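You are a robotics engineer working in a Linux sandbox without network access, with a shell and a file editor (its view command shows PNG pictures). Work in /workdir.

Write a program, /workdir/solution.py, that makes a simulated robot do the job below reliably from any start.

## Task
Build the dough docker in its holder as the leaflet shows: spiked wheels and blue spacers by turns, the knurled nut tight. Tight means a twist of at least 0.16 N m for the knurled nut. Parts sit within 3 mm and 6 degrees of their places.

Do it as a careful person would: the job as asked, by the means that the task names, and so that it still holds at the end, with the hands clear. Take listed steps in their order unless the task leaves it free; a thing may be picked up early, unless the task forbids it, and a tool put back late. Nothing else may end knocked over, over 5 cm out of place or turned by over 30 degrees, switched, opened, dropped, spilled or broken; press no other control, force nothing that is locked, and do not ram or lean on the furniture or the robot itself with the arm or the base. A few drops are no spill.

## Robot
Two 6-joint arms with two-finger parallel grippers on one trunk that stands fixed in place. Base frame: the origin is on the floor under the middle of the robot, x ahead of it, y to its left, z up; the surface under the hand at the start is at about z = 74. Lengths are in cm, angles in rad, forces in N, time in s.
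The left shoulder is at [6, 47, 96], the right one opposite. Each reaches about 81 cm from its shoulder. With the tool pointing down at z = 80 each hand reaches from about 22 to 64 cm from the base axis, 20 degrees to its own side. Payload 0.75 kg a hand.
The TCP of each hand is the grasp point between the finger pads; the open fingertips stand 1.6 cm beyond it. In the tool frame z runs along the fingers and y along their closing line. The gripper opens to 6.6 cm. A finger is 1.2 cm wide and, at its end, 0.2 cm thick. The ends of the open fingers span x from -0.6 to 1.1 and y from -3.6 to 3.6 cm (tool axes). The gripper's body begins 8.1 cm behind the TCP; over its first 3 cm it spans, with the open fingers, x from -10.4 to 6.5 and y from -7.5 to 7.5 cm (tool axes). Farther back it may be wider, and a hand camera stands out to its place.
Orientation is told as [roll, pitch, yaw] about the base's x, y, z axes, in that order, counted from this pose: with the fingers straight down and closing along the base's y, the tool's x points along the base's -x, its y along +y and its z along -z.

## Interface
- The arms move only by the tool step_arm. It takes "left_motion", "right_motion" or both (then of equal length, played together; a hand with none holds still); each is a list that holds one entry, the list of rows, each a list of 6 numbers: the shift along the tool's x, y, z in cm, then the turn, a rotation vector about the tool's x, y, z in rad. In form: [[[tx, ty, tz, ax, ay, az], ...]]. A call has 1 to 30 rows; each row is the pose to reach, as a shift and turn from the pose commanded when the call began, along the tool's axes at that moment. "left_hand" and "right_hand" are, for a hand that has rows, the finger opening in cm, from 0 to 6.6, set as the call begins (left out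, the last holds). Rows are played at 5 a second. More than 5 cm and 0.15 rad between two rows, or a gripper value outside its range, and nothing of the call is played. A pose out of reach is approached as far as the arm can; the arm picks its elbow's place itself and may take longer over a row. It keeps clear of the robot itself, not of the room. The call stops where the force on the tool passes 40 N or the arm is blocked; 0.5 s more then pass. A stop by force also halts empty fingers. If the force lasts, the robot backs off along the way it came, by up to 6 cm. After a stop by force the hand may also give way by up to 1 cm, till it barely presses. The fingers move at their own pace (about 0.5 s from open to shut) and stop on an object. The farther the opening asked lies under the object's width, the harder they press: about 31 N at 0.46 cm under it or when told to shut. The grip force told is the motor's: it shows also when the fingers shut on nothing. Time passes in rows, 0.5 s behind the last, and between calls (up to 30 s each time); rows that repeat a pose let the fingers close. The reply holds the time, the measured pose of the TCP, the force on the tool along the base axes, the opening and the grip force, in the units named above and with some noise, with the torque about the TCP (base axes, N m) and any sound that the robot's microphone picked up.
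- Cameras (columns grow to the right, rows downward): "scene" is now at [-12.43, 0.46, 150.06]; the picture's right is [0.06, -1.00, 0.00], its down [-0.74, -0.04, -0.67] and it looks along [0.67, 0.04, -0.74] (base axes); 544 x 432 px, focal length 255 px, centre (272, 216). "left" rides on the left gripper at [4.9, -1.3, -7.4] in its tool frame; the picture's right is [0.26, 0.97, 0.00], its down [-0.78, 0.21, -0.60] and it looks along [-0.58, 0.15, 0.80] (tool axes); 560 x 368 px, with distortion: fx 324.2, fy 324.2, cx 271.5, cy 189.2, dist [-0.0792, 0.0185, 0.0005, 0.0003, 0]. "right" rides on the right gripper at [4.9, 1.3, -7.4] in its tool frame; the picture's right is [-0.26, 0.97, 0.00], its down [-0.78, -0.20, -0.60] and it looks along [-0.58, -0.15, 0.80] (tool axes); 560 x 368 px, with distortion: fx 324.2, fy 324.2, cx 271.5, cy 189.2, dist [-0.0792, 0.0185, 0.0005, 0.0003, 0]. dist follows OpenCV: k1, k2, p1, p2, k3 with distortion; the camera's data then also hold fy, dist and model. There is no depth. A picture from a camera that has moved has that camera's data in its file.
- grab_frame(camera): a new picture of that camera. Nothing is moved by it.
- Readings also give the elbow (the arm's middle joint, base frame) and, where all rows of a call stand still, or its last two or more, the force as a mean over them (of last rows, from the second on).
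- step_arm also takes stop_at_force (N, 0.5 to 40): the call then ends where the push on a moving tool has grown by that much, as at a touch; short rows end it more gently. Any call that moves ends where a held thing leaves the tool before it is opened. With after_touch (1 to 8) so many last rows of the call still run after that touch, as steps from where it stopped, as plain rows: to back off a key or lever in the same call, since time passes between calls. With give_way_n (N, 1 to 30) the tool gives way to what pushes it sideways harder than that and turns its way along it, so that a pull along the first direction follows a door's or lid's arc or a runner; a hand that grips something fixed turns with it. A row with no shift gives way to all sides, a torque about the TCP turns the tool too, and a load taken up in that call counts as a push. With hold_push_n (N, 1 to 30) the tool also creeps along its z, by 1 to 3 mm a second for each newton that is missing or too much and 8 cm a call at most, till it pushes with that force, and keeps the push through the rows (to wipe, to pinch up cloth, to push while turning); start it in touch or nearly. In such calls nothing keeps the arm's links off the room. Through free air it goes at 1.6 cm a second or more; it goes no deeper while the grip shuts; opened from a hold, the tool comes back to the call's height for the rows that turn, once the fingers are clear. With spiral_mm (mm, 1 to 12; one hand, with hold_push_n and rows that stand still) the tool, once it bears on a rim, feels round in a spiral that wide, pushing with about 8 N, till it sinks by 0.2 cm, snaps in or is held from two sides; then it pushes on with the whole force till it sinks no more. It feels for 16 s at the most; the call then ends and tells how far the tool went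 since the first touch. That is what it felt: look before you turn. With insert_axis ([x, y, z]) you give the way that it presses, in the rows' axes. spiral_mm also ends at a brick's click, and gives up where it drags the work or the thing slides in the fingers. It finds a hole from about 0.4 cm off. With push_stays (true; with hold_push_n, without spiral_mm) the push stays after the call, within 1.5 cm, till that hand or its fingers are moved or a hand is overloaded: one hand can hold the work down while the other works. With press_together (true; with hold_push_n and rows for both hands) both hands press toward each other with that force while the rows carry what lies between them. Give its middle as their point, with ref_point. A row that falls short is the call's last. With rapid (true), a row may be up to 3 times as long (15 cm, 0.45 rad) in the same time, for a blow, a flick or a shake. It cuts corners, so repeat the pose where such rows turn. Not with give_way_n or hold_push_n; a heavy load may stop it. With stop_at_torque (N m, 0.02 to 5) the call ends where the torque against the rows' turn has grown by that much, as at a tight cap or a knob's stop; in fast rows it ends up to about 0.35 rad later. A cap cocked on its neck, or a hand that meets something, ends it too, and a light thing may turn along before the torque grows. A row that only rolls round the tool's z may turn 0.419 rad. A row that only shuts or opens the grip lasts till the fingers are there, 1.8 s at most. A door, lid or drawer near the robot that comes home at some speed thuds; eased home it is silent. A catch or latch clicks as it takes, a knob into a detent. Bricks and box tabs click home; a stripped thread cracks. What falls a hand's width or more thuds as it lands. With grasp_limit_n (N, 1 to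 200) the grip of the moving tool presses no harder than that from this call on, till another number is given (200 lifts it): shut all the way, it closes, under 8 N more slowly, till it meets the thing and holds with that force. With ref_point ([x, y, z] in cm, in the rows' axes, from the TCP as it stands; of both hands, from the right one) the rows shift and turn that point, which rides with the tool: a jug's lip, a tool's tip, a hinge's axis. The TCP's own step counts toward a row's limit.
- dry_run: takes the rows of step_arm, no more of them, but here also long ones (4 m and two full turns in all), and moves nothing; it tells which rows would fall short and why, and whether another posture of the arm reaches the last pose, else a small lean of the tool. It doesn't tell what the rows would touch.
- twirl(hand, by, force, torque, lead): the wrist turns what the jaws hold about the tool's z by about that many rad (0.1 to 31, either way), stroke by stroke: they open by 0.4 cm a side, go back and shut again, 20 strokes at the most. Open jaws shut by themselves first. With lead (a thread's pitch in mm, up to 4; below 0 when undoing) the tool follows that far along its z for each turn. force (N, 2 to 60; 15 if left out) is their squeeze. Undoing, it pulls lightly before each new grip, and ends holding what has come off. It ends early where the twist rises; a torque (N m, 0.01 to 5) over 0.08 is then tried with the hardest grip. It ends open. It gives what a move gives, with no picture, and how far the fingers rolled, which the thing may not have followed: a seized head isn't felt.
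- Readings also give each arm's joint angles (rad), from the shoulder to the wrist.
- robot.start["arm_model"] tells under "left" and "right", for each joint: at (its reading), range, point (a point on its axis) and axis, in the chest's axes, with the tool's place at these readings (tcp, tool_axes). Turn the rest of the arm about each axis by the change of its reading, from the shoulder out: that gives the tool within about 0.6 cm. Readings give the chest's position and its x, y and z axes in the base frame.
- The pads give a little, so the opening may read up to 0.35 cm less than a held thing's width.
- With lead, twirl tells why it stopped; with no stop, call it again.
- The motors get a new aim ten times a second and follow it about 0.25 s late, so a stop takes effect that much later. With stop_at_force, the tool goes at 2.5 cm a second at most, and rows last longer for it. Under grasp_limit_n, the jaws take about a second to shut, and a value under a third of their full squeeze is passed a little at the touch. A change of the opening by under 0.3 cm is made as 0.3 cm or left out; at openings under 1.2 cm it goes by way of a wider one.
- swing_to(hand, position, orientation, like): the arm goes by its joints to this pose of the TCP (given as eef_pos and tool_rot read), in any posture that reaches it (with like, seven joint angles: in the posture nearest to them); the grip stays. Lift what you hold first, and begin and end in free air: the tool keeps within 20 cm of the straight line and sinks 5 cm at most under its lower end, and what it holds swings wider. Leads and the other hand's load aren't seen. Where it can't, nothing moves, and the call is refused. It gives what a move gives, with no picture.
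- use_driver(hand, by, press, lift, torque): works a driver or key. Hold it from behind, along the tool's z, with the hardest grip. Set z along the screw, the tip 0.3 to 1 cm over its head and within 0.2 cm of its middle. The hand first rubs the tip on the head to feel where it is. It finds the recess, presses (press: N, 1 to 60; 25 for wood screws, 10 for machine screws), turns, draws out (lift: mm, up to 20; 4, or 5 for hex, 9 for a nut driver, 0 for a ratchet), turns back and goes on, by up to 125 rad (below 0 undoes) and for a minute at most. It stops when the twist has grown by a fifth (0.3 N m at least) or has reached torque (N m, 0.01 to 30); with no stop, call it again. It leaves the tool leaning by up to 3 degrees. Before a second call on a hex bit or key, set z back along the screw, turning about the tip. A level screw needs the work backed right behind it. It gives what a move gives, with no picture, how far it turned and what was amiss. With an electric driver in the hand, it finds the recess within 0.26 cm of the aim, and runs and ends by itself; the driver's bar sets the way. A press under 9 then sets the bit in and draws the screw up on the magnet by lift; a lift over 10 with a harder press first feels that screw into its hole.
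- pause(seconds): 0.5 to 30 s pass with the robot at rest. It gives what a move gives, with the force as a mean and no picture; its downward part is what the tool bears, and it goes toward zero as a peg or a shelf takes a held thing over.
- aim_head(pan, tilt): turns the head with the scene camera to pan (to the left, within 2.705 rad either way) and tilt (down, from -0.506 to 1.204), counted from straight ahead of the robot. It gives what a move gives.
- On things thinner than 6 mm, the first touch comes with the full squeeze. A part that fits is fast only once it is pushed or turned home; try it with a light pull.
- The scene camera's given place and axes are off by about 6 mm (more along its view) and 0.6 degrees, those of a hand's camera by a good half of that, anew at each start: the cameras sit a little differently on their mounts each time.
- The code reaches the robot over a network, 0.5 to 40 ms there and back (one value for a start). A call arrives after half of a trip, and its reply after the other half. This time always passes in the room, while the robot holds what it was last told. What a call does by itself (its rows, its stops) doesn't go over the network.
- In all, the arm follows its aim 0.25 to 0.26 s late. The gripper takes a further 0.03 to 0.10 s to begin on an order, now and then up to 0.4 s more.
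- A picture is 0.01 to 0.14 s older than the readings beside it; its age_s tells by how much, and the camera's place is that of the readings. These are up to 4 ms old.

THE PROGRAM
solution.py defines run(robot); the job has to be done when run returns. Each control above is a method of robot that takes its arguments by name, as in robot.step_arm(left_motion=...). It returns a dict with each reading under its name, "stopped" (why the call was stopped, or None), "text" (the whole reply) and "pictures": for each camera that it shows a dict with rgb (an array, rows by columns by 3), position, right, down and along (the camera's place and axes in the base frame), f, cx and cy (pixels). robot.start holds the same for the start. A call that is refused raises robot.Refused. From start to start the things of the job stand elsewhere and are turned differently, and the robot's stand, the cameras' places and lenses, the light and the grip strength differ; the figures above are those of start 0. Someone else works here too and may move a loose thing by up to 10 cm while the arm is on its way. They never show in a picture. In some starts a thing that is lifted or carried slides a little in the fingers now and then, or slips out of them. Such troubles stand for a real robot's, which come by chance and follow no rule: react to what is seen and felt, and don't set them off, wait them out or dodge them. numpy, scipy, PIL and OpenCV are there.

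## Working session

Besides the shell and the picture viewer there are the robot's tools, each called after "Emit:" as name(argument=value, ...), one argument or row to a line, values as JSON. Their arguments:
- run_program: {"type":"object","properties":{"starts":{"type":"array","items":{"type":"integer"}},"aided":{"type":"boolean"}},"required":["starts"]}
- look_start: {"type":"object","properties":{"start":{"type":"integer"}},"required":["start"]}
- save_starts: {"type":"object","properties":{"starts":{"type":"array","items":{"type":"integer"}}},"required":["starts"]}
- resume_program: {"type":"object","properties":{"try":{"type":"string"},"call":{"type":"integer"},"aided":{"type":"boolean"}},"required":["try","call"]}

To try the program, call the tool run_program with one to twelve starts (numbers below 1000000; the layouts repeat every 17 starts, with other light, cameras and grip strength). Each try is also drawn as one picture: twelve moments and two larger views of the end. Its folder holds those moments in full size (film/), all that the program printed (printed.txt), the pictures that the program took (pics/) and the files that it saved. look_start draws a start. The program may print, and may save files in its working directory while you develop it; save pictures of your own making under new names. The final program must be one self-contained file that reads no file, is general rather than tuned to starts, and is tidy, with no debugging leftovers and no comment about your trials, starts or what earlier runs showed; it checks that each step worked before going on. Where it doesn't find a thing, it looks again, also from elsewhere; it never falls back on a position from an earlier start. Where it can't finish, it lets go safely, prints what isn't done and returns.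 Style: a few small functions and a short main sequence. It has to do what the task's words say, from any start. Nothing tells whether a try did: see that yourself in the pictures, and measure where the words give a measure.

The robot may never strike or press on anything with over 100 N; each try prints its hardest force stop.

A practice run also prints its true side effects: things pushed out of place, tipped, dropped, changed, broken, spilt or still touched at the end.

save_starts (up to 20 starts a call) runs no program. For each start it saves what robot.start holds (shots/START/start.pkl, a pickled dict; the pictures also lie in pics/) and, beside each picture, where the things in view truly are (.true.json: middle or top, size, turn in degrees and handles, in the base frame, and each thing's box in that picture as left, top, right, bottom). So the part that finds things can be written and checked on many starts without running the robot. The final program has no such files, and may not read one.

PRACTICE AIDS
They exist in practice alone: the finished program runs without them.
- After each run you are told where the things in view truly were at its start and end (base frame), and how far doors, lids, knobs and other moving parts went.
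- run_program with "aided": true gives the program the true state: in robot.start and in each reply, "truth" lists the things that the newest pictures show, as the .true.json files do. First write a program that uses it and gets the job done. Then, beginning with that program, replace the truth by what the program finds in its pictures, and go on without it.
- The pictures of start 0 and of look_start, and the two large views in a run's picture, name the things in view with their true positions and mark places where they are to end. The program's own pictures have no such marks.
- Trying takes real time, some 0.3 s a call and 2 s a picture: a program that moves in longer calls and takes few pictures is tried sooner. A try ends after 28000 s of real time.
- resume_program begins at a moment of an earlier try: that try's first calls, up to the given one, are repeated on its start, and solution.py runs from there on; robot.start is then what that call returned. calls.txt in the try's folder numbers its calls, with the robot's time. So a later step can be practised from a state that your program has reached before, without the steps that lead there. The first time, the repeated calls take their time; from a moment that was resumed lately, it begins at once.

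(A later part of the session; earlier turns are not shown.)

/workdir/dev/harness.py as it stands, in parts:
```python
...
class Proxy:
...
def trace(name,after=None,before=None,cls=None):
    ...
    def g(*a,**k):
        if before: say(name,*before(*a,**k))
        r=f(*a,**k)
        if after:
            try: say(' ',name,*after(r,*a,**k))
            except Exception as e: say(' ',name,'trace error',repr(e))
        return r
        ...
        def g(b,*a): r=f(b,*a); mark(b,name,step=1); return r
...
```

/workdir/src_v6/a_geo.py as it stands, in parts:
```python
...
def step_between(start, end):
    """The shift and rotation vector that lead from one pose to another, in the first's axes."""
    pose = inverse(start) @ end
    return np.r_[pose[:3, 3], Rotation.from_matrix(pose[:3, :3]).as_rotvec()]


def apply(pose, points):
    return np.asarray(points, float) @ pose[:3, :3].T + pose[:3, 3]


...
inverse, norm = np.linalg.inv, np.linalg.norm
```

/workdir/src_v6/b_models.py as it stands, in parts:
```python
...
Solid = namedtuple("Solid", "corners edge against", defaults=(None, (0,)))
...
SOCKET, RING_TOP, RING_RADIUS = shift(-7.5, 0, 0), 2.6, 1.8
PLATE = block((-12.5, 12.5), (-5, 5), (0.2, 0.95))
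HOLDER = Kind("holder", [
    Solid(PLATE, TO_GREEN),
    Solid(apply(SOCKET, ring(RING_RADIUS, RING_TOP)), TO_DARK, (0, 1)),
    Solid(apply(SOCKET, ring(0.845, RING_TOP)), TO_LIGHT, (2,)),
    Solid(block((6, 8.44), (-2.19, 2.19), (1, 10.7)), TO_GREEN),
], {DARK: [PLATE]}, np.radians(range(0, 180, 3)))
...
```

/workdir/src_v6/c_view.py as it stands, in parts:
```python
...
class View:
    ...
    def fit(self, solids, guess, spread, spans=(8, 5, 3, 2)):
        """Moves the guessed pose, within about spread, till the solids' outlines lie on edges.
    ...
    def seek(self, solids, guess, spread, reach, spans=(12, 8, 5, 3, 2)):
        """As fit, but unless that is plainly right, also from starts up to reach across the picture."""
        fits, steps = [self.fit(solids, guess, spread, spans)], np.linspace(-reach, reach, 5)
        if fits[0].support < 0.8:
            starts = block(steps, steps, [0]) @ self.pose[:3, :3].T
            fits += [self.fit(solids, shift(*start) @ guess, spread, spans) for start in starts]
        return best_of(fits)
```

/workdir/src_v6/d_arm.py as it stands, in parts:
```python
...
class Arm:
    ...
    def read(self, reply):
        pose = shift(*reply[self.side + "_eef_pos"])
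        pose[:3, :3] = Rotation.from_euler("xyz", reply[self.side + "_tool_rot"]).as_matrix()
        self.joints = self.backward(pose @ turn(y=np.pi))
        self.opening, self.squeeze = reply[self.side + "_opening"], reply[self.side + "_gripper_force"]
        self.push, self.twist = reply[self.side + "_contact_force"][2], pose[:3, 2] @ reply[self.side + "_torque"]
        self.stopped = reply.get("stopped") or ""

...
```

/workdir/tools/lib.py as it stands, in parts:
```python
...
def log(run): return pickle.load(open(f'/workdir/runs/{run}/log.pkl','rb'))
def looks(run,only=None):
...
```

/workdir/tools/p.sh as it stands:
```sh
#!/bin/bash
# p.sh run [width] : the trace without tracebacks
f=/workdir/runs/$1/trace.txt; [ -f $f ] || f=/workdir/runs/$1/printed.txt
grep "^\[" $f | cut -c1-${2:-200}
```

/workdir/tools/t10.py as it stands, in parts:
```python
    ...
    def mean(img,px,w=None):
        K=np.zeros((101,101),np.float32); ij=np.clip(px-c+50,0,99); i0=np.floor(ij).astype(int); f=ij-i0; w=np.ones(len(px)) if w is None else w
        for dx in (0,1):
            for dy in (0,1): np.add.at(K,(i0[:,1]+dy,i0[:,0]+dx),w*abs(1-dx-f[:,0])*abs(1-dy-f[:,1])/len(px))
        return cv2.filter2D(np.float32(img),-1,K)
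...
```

View /workdir/v/a.png

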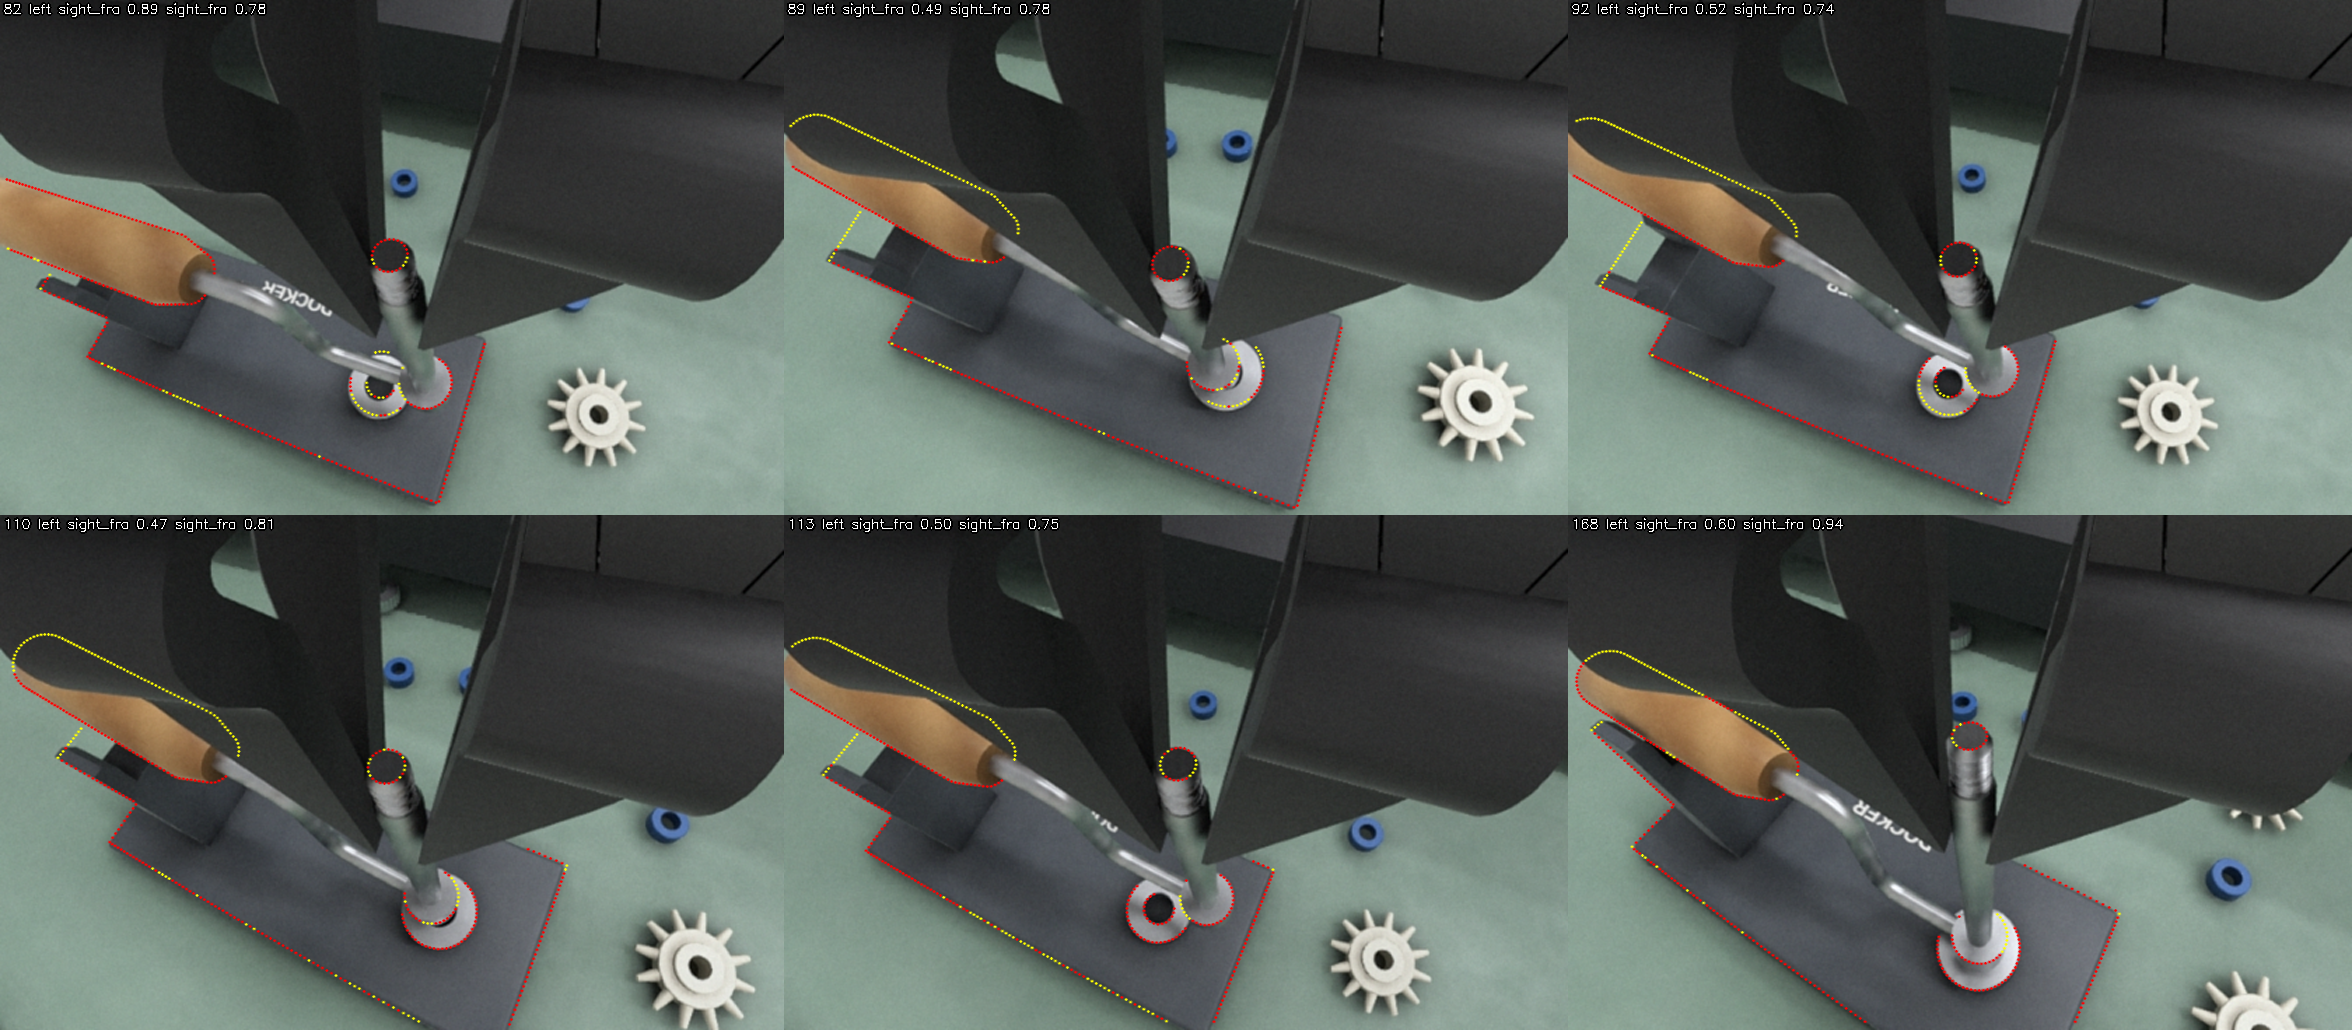

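```bash
cd /workdir && cat > tools/t45.py <<'E'
exec(open('/workdir/tools/lib.py').read())
import re
for run in sorted(glob.glob('/workdir/runs/04[02]_*')+glob.glob('/workdir/runs/038_*')):
    run=run.split('/')[-1]; T=open(f'/workdir/runs/{run}/trace.txt').read().split('\n'); L=log(run); last=None; out=[]
    for l in T:
        if ' sight_frame ' in l:
            n=int(l[1:].split()[0]); prev,last=last,n
        if 'is_seated' in l:
            n=int(l[1:].split()[0]); k=prev if last==n else last
            F=[e for e in L if e[0]=='fit' and e[1]==k and len(e[5])==4]; e=max(F,key=lambda e:e[8]); v=looks(run,[k])[k]; v.pose=e[3]; v.hidden=np.frombuffer(zlib.decompress(e[4]),np.uint8).reshape(v.hidden.shape).copy()
            S=[Solid(PLATE)]+HOLDER.solids[1:3]
            f=v.fit(S,e[7],[.3,.3,.02,1e-4,1e-4,1e-4],(5,3,2)); g=v.fit(HOLDER.solids,e[7],[1,1,.6,.04,.04,.04],(5,3,2))
            def ray(p):
                q=apply(p@SOCKET,(0,0,RING_TOP)); return q
            d=apply(inverse(e[7]),ray(f.pose))-apply(SOCKET,(0,0,RING_TOP)); d2=apply(inverse(e[7]),ray(g.pose))-apply(SOCKET,(0,0,RING_TOP))
            print(run,k,v.side,l.split()[3],'all',round(e[8],2),'ring',round(f.support,2),d,'free',round(g.support,2),d2,step_between(e[7],g.pose)[3:]*57.3,flush=True)
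E
python3 tools/t45.py
```

```text
Traceback (most recent call last):
  File "/workdir/tools/t45.py", line 4, in <module>
    run=run.split('/')[-1]; T=open(f'/workdir/runs/{run}/trace.txt').read().split('\n'); L=log(run); last=None; out=[]
                              ~~~~^^^^^^^^^^^^^^^^^^^^^^^^^^^^^^^^^^
FileNotFoundError: [Errno 2] No such file or directory: '/workdir/runs/038_start0/trace.txt'
```

```bash
cd /workdir && sed -i "s#T=open(f'/workdir/runs/{run}/trace.txt')#T=open(glob.glob(f'/workdir/runs/{run}/[tp]r*.txt')[0] if not os.path.exists(f'/workdir/runs/{run}/trace.txt') else f'/workdir/runs/{run}/trace.txt')#" tools/t45.py; python3 tools/t45.py
```

```text
038_start0 76 left True all 0.93 ring 1.0 [ 0.01  0.03 -0.  ] free 0.94 [-0.01  0.    0.08] [0.1  0.18 0.  ]
038_start10 115 left True all 0.96 ring 1.0 [ 0.  0. -0.] free 0.97 [0.01 0.   0.02] [-0.25 -0.02  0.02]
038_start12 89 left True all 0.93 ring 1.0 [ 0.01  0.01 -0.  ] free 0.93 [-0.    0.    0.03] [ 0.04  0.07 -0.  ]
038_start13 90 left True all 0.94 ring 1.0 [ 0.01 -0.01 -0.  ] free 0.94 [ 0.   -0.01  0.01] [ 0.36  0.06 -0.06]
038_start14 111 left True all 0.97 ring 1.0 [ 0.01 -0.01 -0.  ] free 0.97 [ 0.01 -0.   -0.02] [ 0.07  0.2  -0.02]
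038_start15 144 left True all 0.77 ring 1.0 [0.1  0.11 0.  ] free 0.81 [ 0.1  -0.03 -0.05] [ 0.05  1.63 -0.02]
038_start3 99 left True all 0.95 ring 1.0 [ 0.01  0.01 -0.  ] free 0.95 [ 0.   -0.   -0.02] [ 0.06 -0.04  0.  ]
038_start4 88 left True all 0.93 ring 1.0 [ 0.01  0.01 -0.  ] free 0.93 [-0. -0.  0.] [0.02 0.   0.  ]
038_start5 92 left True all 0.99 ring 1.0 [ 0.    0.01 -0.  ] free 0.99 [ 0.    0.01 -0.  ] [-0.19  0.3   0.1 ]
038_start6 134 left True all 0.96 ring 1.0 [0.01 0.01 0.  ] free 0.96 [ 0.   -0.   -0.02] [ 0.06 -0.05  0.  ]
038_start8 115 left True all 0.85 ring 0.84 [0.03 0.01 0.  ] free 0.84 [ 0.01 -0.01 -0.  ] [0.23 0.11 0.02]
040_start13 112 left True all 0.94 ring 1.0 [ 0.01 -0.01 -0.  ] free 0.94 [ 0.01 -0.01  0.03] [ 0.53  0.02 -0.11]
040_start14 185 left False all 0.95 ring 1.0 [ 0.   -0.01 -0.  ] free 0.94 [ 0.   -0.    0.01] [0.06 0.1  0.02]
040_start14 195 left False all 0.95 ring 1.0 [ 0.   -0.01 -0.  ] free 0.95 [ 0. -0.  0.] [0.07 0.14 0.03]
040_start14 205 left False all 0.94 ring 1.0 [ 0.   -0.02 -0.  ] free 0.94 [ 0.   -0.    0.01] [0.06 0.08 0.03]
040_start14 221 left False all 0.95 ring 0.98 [ 0.   -0.01 -0.  ] free 0.95 [ 0.01 -0.    0.  ] [0.07 0.23 0.05]
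040_start14 232 left True all 0.92 ring 1.0 [ 0.   -0.01 -0.  ] free 0.92 [ 0. -0.  0.] [0.07 0.13 0.03]
040_start15 136 left True all 0.75 ring 1.0 [0.13 0.11 0.  ] free 0.76 [ 0.01 -0.01 -0.04] [-0.1   0.28  0.02]
040_start18 126 left True all 0.97 ring 1.0 [-0. -0. -0.] free 0.97 [0.   0.   0.03] [-0.02  0.04 -0.  ]
040_start19 52 left True all 0.98 ring 1.0 [-0.    0.02 -0.  ] free 0.98 [ 0.    0.02 -0.02] [-0.57 -0.28 -0.02]
040_start24 52 left True all 0.88 ring 1.0 [ 0.02  0.02 -0.  ] free 0.88 [ 0. -0. -0.] [0.04 0.02 0.01]
040_start28 129 left False all 0.87 ring 1.0 [ 0.01 -0.    0.  ] free 0.88 [ 0.02 -0.01  0.07] [ 0.48  0.21 -0.05]
040_start28 139 left False all 0.86 ring 1.0 [ 0.01 -0.    0.  ] free 0.87 [ 0.03 -0.02  0.17] [ 0.69  0.26 -0.12]
040_start28 149 left False all 0.87 ring 1.0 [ 0.01 -0.    0.  ] free 0.86 [ 0.03 -0.02  0.2 ] [ 0.9   0.12 -0.21]
040_start28 161 left False all 0.89 ring 1.0 [ 0.01 -0.01  0.  ] free 0.91 [ 0.02 -0.02  0.1 ] [ 0.32  0.26 -0.  ]
040_start28 173 left False all 0.88 ring 1.0 [ 0.01 -0.    0.  ] free 0.87 [ 0.03 -0.02  0.19] [ 0.44  0.21 -0.14]
040_start28 183 left False all 0.84 ring 1.0 [ 0.01 -0.01  0.  ] free 0.85 [ 0.02 -0.02  0.16] [ 0.63  0.34 -0.11]
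040_start28 193 left False all 0.87 ring 1.0 [ 0.01 -0.01  0.  ] free 0.89 [ 0.03 -0.02  0.19] [ 0.73  0.13 -0.18]
040_start28 211 left True all 0.9 ring 1.0 [ 0.01 -0.    0.  ] free 0.91 [ 0.03 -0.02  0.12] [ 0.35  0.42 -0.01]
040_start33 132 left True all 0.95 ring 1.0 [0.02 0.02 0.  ] free 0.95 [ 0.   -0.   -0.02] [-0.   -0.02  0.  ]
040_start4 107 left True all 0.99 ring 1.0 [ 0.    0.01 -0.  ] free 0.99 [ 0.    0.01 -0.03] [-0.26  0.17  0.07]
040_start5 103 left False all 0.81 ring 1.0 [0.01 0.02 0.  ] free 0.84 [-0.   -0.01  0.07] [ 0.51  0.24 -0.01]
040_start5 113 left True all 0.89 ring 1.0 [0.02 0.01 0.  ] free 0.88 [ 0.   -0.01  0.02] [ 0.35  0.11 -0.01]
040_start8 109 left True all 0.87 ring 0.81 [ 0.04  0.06 -0.  ] free 0.85 [-0.    0.   -0.01] [ 0.04 -0.05 -0.01]
040_start9 76 left True all 0.99 ring 1.0 [ 0.01  0.01 -0.  ] free 0.99 [ 0. -0. -0.] [0.03 0.02 0.  ]
042_start34 91 left True all 0.99 ring 1.0 [ 0.    0.03 -0.  ] free 0.99 [ 0.01  0.03 -0.04] [-0.67  0.13  0.1 ]
042_start35 243 left True all 0.92 ring 1.0 [ 0.   -0.02 -0.  ] free 0.91 [ 0.   -0.    0.01] [0.07 0.13 0.01]
042_start36 82 left False all 0.78 ring 1.0 [0.03 0.2  0.  ] free 0.76 [-0.02  0.02  0.04] [-0.24 -0.11 -0.08]
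042_start36 103 left False all 0.74 ring 1.0 [0.03 0.21 0.  ] free 0.75 [-0.03  0.03 -0.14] [-0.18 -0.55 -0.1 ]
042_start36 122 left False all 0.75 ring 1.0 [0.09 0.19 0.  ] free 0.75 [-0.06  0.04 -0.19] [-0.35 -0.92 -0.11]
042_start36 132 left False all 0.81 ring 1.0 [0.02 0.02 0.  ] free 0.82 [-0.02  0.02  0.15] [-0.29  0.14 -0.08]
042_start36 142 left False all 0.72 ring 1.0 [0.12 0.14 0.  ] free 0.73 [-0.02  0.   -0.23] [-0.12 -0.75 -0.04]
042_start36 161 left True all 0.82 ring 1.0 [ 0.    0.01 -0.  ] free 0.83 [ 0.01 -0.02 -0.11] [ 0.01 -0.16  0.04]
042_start37 117 left True all 0.99 ring 1.0 [-0.    0.01 -0.  ] free 0.99 [ 0.    0.01 -0.02] [-0.28  0.18  0.08]
042_start39 123 left True all 0.89 ring 1.0 [ 0.02 -0.   -0.  ] free 0.9 [-0.    0.01  0.07] [-0.04  0.15  0.05]
042_start41 53 left True all 0.8 ring 1.0 [0.04 0.04 0.  ] free 0.78 [-0.02  0.03  0.26] [-0.02  0.45 -0.05]
042_start45 129 left True all 0.96 ring 1.0 [-0.   -0.01 -0.  ] free 0.96 [0.   0.   0.04] [0.03 0.1  0.  ]
042_start46 160 left True all 0.99 ring 1.0 [ 0.    0.02 -0.  ] free 0.99 [ 0.01  0.02 -0.04] [-0.47  0.23  0.12]
042_start49 147 left True all 0.74 ring 1.0 [0.14 0.14 0.  ] free 0.76 [-0.01 -0.   -0.19] [-0.06 -0.58 -0.03]
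042_start50 120 left True all 0.98 ring 1.0 [ 0.  0. -0.] free 0.98 [-0.01 -0.01  0.1 ] [-0.08 -0.53 -0.16]
```

```bash
cd /workdir && f(){ echo "== $1"; bash tools/p.sh 042_start$1 230 | grep -vE "learn_from|settle|locate_holder|calibrate|way_up" | awk -F'[][ ]' -v a=$2 -v b=$3 '$2>=a && $2<=b'; }; f 37 470 505; f 41 340 395; f 45 40 70; f 45 507 560; f 49 345 400
```

```text
== 37
[473 669s]   tops_stack True ([46.5, 13.2, 87.6], 12.0, 0) ([48.6, 4.5, 83.2], -76.0, 0)
[473 669s] == mark put on spacer 4
[475 672s]   measure left lean 0.46 wheel 0 {14: 0.99, 2: 0.17} [56.25 16.09 73.93] moved 0.0 true ([55.9, 15.8, 74.7], 20.0, 0)
[482 679s]   land [0.1  0.02 0.25] [0.1, 1.3, -0.2] [(0.26, 1.2), (-0.19, 1.1), (-0.3, 3.6), (-0.32, 5.8)]
[485 685s] SETBACK the fingers did not get hold @ attempt>thread_part>fetch>pick>take>shut_on
[489 693s]   search True {'nut': 1, 'wheel': 1}
[492 704s]   measure left lean 0.45 wheel 0 {14: 1.0, 2: 0.18} [56.06 16.25 73.94] moved 0.2 true ([55.8, 16.0, 74.7], 18.0, 0)
[499 712s]   land [-0.01  0.01 -0.03] [1.0, 0.2, 0.1] [(0.28, 0.5), (-0.01, 2.1), (-0.01, 3.3), (-0.01, 7.5)]
[500 713s]   shut_on 5.6 5.38 26.1
[505 719s]   find_tip [46.67 13.47 91.02] off [-0.15 -0.02 -0.18] score 0.47
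[505 719s]   aim_at_tip left 0.45 {14: 0.75} [-0.04  0.    1.83] ([41.5, 12.9, 95.1], 45.0, 0) ([48.6, 4.5, 83.2], -76.0, 0)
== 41
[340 491s]     sink 0.09 [-0.03 -0.01  0.09] [0.7, -0.4, 1.8] 
[344 496s]   tops_stack True ([44.8, 6.4, 87.6], -92.0, 0) ([44.1, -2.5, 83.2], -94.0, 0)
[344 496s] == mark put on spacer 4
[347 505s]   measure left lean 0.44 wheel 0 {14: 0.99, 2: 0.99} [38.17  0.57 74.11] moved 0.0 true ([37.7, 0.4, 75.1], -7.0, 19)
[352 513s]   land [ 0.05 -0.17  0.46] [0.6, -1.4, -1.5] [(1.59, 1.0), (1.06, 0.6), (-0.1, 3.3), (-0.1, 7.2)]
[355 517s] SETBACK the fingers did not get hold @ attempt>thread_part>fetch>pick>take>shut_on
[359 529s]   search True {'wheel': 1, 'nut': 1}
[361 531s]   measure right lean 0.45 wheel 0 {14: 0.96, 2: 1.0} [38.07  0.51 74.36] moved 0.0 true ([37.6, 0.4, 75.0], -8.0, 19)
[366 539s]   land [0.03 0.11 0.46] [0.7, 5.7, -0.6] [(2.25, 0.6), (0.83, 1.0), (0.02, 4.0), (-0.01, 3.5)]
[369 544s] SETBACK the fingers did not get hold @ attempt>thread_part>fetch>pick>take>shut_on
[373 552s]   search True {'wheel': 1, 'nut': 1}
[376 562s]   measure left lean 0.2 wheel 0 {14: 0.98, 2: 0.67} [37.82  0.54 74.03] moved 0.0 true ([37.4, 0.4, 75.0], -7.0, 15)
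[383 573s]   land [ 0.04  0.09 -0.34] [0.8, -2.4, 4.2] [(0.38, 1.1), (0.01, 1.6), (0.0, 5.4), (-0.03, 9.4)]
[384 575s]   shut_on 5.6 5.24 18.7
[389 582s]   find_tip [45.04  6.66 90.98] off [-0.19 -0.26 -0.22] score 0.47
[389 582s]   aim_at_tip left -0.17 {14: 0.69} [0.18 0.11 1.34] ([49.2, 9.8, 96.0], 105.0, 7) ([44.1, -2.5, 83.2], -94.0, 0)
== 45
[41 91s]   pull [47.91  4.94] 115.4 true ([48.3, 5.3, 79.4], 115.0, 0)
[41 91s]   plan_pull [-8. 10.  0.] [('wheel', array([32.11, 19.67]))]
[44 105s]   measure left lean 0.01 wheel 0 {14: 0.98, 2: 0.43} [31.46 20.47 73.92] moved 1.0 true ([30.6, 22.8, 74.7], 69.0, 0)
[51 113s]   land [-0.1   0.06 -0.06] [-1.2, 0.6, -2.0] [(0.44, 1.5), (0.21, 0.8), (-0.01, 6.9), (-0.01, 18.3)]
[54 118s] SETBACK the fingers did not get hold @ attempt>set_frame>bring_holder>move_part>pick>take>shut_on
[58 126s]   search True {'wheel': 5, 'frame': 1, 'spacer': 4, 'nut': 1}
[58 126s]   plan_pull [-8. 10.  0.] []
[58 126s] pull [-4.  5.  0.] [47.98  5.03] 115.3 true ([48.3, 5.3, 79.4], 115.0, 0)
[68 149s]   land [ 0.04  0.17 -0.05] [2.7, 3.4, -2.1] [(0.3, 1.4), (0.04, 1.9), (-0.11, 3.0), (-0.08, 5.5)]
[69 150s]   shut_on 3.6 3.58 33.3
== 45
[507 822s]   search False {'nut': 1, 'wheel': 1, 'spacer': 1}
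[514 832s]   tops_stack False ([44.2, 9.2, 85.3], 23.0, 0) ([41.7, 17.8, 83.2], 106.0, 0)
[516 836s]   measure left lean 0.43 wheel 0 {14: 0.98, 2: 0.31} [25.52 17.02 73.89] moved 0.1 true ([26.0, 17.1, 74.7], -29.0, 180)
[522 842s]   land [0.04 0.02 0.04] [1.3, -2.2, 0.1] [(1.41, 1.6), (0.24, 0.7), (0.01, 0.8), (-0.01, 9.3)]
[523 844s]   shut_on 5.6 5.31 20.4
[528 851s]   find_tip [43.78  9.08 91.12] off [-0.09  0.04 -0.08] score 0.56
[528 851s]   aim_at_tip left 0.46 {14: 0.81} [-0.17 -0.05  1.63] ([42.0, 4.8, 95.3], -136.0, 175) ([41.7, 17.8, 83.2], 106.0, 0)
[535 859s]     sink 0.36 [ 0.26 -0.24  0.36] [-0.3, -0.3, 3.7] 
[536 860s]     sink 0.51 [ 0.41 -0.25  0.51] [1.5, 0.6, 4.4] 
[537 861s]     sink 1.01 [ 0.64 -0.31  1.01] [-0.5, 0.1, 6.4] 
[538 863s] SETBACK the wheel did not slide down the axle @ attempt>thread_part>guide_down
[546 886s]   land [ 0.18 -0.02  0.79] [1.6, -0.4, -1.2] [(25.26, -0.1), (4.47, 1.6), (-0.03, 13.7)]
[548 889s]   put_down [33.39 42.93]
[548 889s]   search True {'nut': 1, 'wheel': 2, 'spacer': 1}
[550 890s]   measure left lean 0.44 wheel 0 {14: 0.98} [34.61 43.62 73.99] moved 1.4 true ([35.1, 43.7, 74.7], 42.0, 180)
[556 896s]   land [-0.02  0.01 -0.09] [1.2, 0.7, 1.6] [(1.58, 1.1), (0.36, 1.2), (0.06, 0.5), (-0.02, 9.5)]
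[557 898s]   shut_on 5.6 5.34 32.0
== 49
[345 550s]     sink 0.15 [-0.05  0.05  0.15] [0.3, 0.4, 1.2] 
[346 551s]     sink 0.24 [-0.04  0.    0.24] [0.3, -0.5, 1.3] 
[347 552s]     sink 0.26 [0.   0.07 0.26] [-0.1, -0.4, 1.7] 
[351 557s]   tops_stack True ([38.8, 4.3, 85.3], -135.0, 0) ([36.8, -4.4, 83.2], -103.0, 0)
[351 557s] == mark put on spacer 3
[354 565s]   measure left lean 0.45 wheel 0 {14: 0.73, 2: 0.14} [37.94 12.36 74.14] moved 0.5 true ([37.4, 12.3, 74.9], 150.0, 12)
[361 573s]   land [-0.17  0.1  -0.19] [0.3, 0.6, 0.8] [(0.56, 1.2), (0.33, 1.0), (0.02, 3.0), (-0.01, 8.9)]
[362 575s]   shut_on 5.6 5.35 31.8
[367 581s]   find_tip [39.3   4.25 91.14] off [-0.12 -0.14 -0.06] score 0.61
[367 581s]   aim_at_tip left 0.44 {14: 0.7} [ 0.17 -0.    1.77] ([34.5, 7.0, 95.3], 166.0, 11) ([36.8, -4.4, 83.2], -103.0, 0)
[372 587s]     sink 0.03 [-0.05  0.09  0.03] [0.6, 0.6, 1.2] 
[373 588s]     sink -0.02 [-0.07  0.1  -0.02] [-1.9, 1.9, 0.9] 
[374 590s]     sink 1.06 [ 0.49 -0.07  1.06] [0.1, 1.0, 8.9] 
[375 591s] SETBACK the wheel did not slide down the axle @ attempt>thread_part>guide_down
[379 600s]   search True {'wheel': 1, 'nut': 1, 'spacer': 1}
[384 611s]   find_tip [39.38  4.25 90.99] off [-0.08 -0.16 -0.21] score 0.55
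[384 611s]   aim_at_tip left 0.34 {14: 0.87} [ 0.18 -0.02  1.75] ([40.9, 1.2, 96.8], -59.0, 11) ([36.8, -4.3, 83.2], -104.0, 0)
[391 618s]     sink 0.31 [ 0.01 -0.12  0.31] [0.5, -1.2, 1.7] 
[392 619s]     sink 0.3 [ 0.05 -0.18  0.3 ] [0.5, 0.1, 0.8] 
[393 620s]     sink 0.3 [ 0.18 -0.15  0.3 ] [0.9, -0.5, 0.8] 
[394 622s]     sink 0.25 [ 0.15 -0.08  0.25] [0.0, 0.0, 1.3] 
[398 628s]   tops_stack True ([38.9, 4.3, 86.5], -60.0, 0) ([36.7, -4.4, 83.2], -104.0, 0)
[398 628s] == mark put on wheel 4
[400 631s]   measure left lean -0.29 spacer 0 {2: 1.0, 14: 0.22} [22.16 -4.55 73.79] moved 0.0 true ([21.6, -4.5, 74.5], 10.0, 0)
```

```bash
cd /workdir && cat > tools/t46.py <<'E'
exec(open('/workdir/tools/lib.py').read())
R={}
for run in sys.argv[1:]:
    L=log(run); F={}
    for e in L:
        if e[0]=='fit' and e[9]=='aim_at_tip': F.setdefault(e[1],[]).append(e)
    V=looks(run,list(F))
    for n,E in F.items():
        v=V[n]; e=E[0]; v.pose=e[3]; S=[Solid(*s) for s in e[5]]; name={14:'spiked',2:'spacer' if len(S[0].corners)==64 else 'nut'}[len(S)]
        best=max(E,key=lambda e:e[8]); T=sorted([t for t in v.truth if name in t['name']],key=lambda t:norm(np.array(t['centre'])-best[7][:3,3]))
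        if not T or norm(np.array(T[0]['centre'])-best[7][:3,3])>2.5: continue
        tt=min(T[0]['tilt'],180-T[0]['tilt']); f=v.seek(S,e[6],[.3]*3+[.03,.12,.1][:0]+[.1,.1,.1],.4,(16,10,6,3,2))
        tilt=lambda p:np.degrees(np.arccos(abs(p[2,2])))
        R.setdefault(name,[]).append((tt,tilt(e[6]),tilt(best[7]),tilt(f.pose),best[8],f.support,norm((f.pose-best[7])[:2,3])))
        if tt>3 or tilt(f.pose)>5: print(run,n,name,np.array(R[name][-1]),flush=True)
for k,A in R.items():
    A=np.array(A); A=A[A[:,0]<=3]; print(k,len(A),'mean',A.mean(0),'max',A.max(0))
E
R=$(ls runs | grep -E "^042"); (python3 tools/t46.py $(echo "$R" | head -6) > /tmp/a.txt 2>&1 &  python3 tools/t46.py $(echo "$R" | tail -6) > /tmp/b.txt 2>&1; wait); cat /tmp/a.txt /tmp/b.txt
```

```text
042_start35 732 spacer [11.   11.18 10.93 10.94  0.96  0.96  0.01]
042_start39 179 spacer [0.   0.41 0.18 5.29 0.83 0.84 0.08]
042_start39 365 spiked [4.   0.24 3.71 4.26 0.83 0.83 0.01]
spiked 29 mean [0.79 0.53 0.86 0.92 0.8  0.8  0.  ] max [3.   1.67 2.51 2.78 0.89 0.9  0.  ]
spacer 22 mean [0.77 0.62 0.82 1.96 0.87 0.87 0.02] max [2.   1.61 2.7  5.29 0.97 0.97 0.09]
nut 4 mean [0.75 0.34 0.5  0.76 0.91 0.93 0.04] max [2.   0.72 0.78 1.3  0.96 0.95 0.09]
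042_start41 389 spiked [7.   5.54 6.46 6.64 0.69 0.7  0.  ]
042_start41 437 nut [11.   10.92 10.52  9.4   0.6   0.6   0.1 ]
042_start45 528 spiked [5.   0.19 3.72 4.28 0.81 0.82 0.01]
042_start46 551 spacer [1.   0.65 0.86 9.5  0.73 0.73 0.12]
042_start49 367 spiked [11.    0.57  8.55 10.06  0.7   0.74  0.02]
042_start49 384 spiked [11.   11.05 10.59 10.53  0.87  0.87  0.  ]
042_start50 201 spacer [11.   11.16 11.22 11.36  0.86  0.84  0.  ]
042_start50 390 spiked [5.   0.76 4.63 5.07 0.78 0.79 0.01]
042_start50 525 spiked [5.   0.63 4.65 5.1  0.77 0.76 0.01]
spiked 25 mean [0.96 0.44 1.07 1.18 0.79 0.79 0.  ] max [3.   1.13 2.76 3.14 0.87 0.88 0.  ]
spacer 19 mean [0.79 0.5  0.61 2.2  0.89 0.89 0.03] max [3.   0.77 1.71 9.5  0.97 0.99 0.12]
nut 5 mean [1.   0.55 0.65 1.31 0.89 0.91 0.02] max [1.   1.22 1.36 1.82 0.94 0.97 0.04]
```

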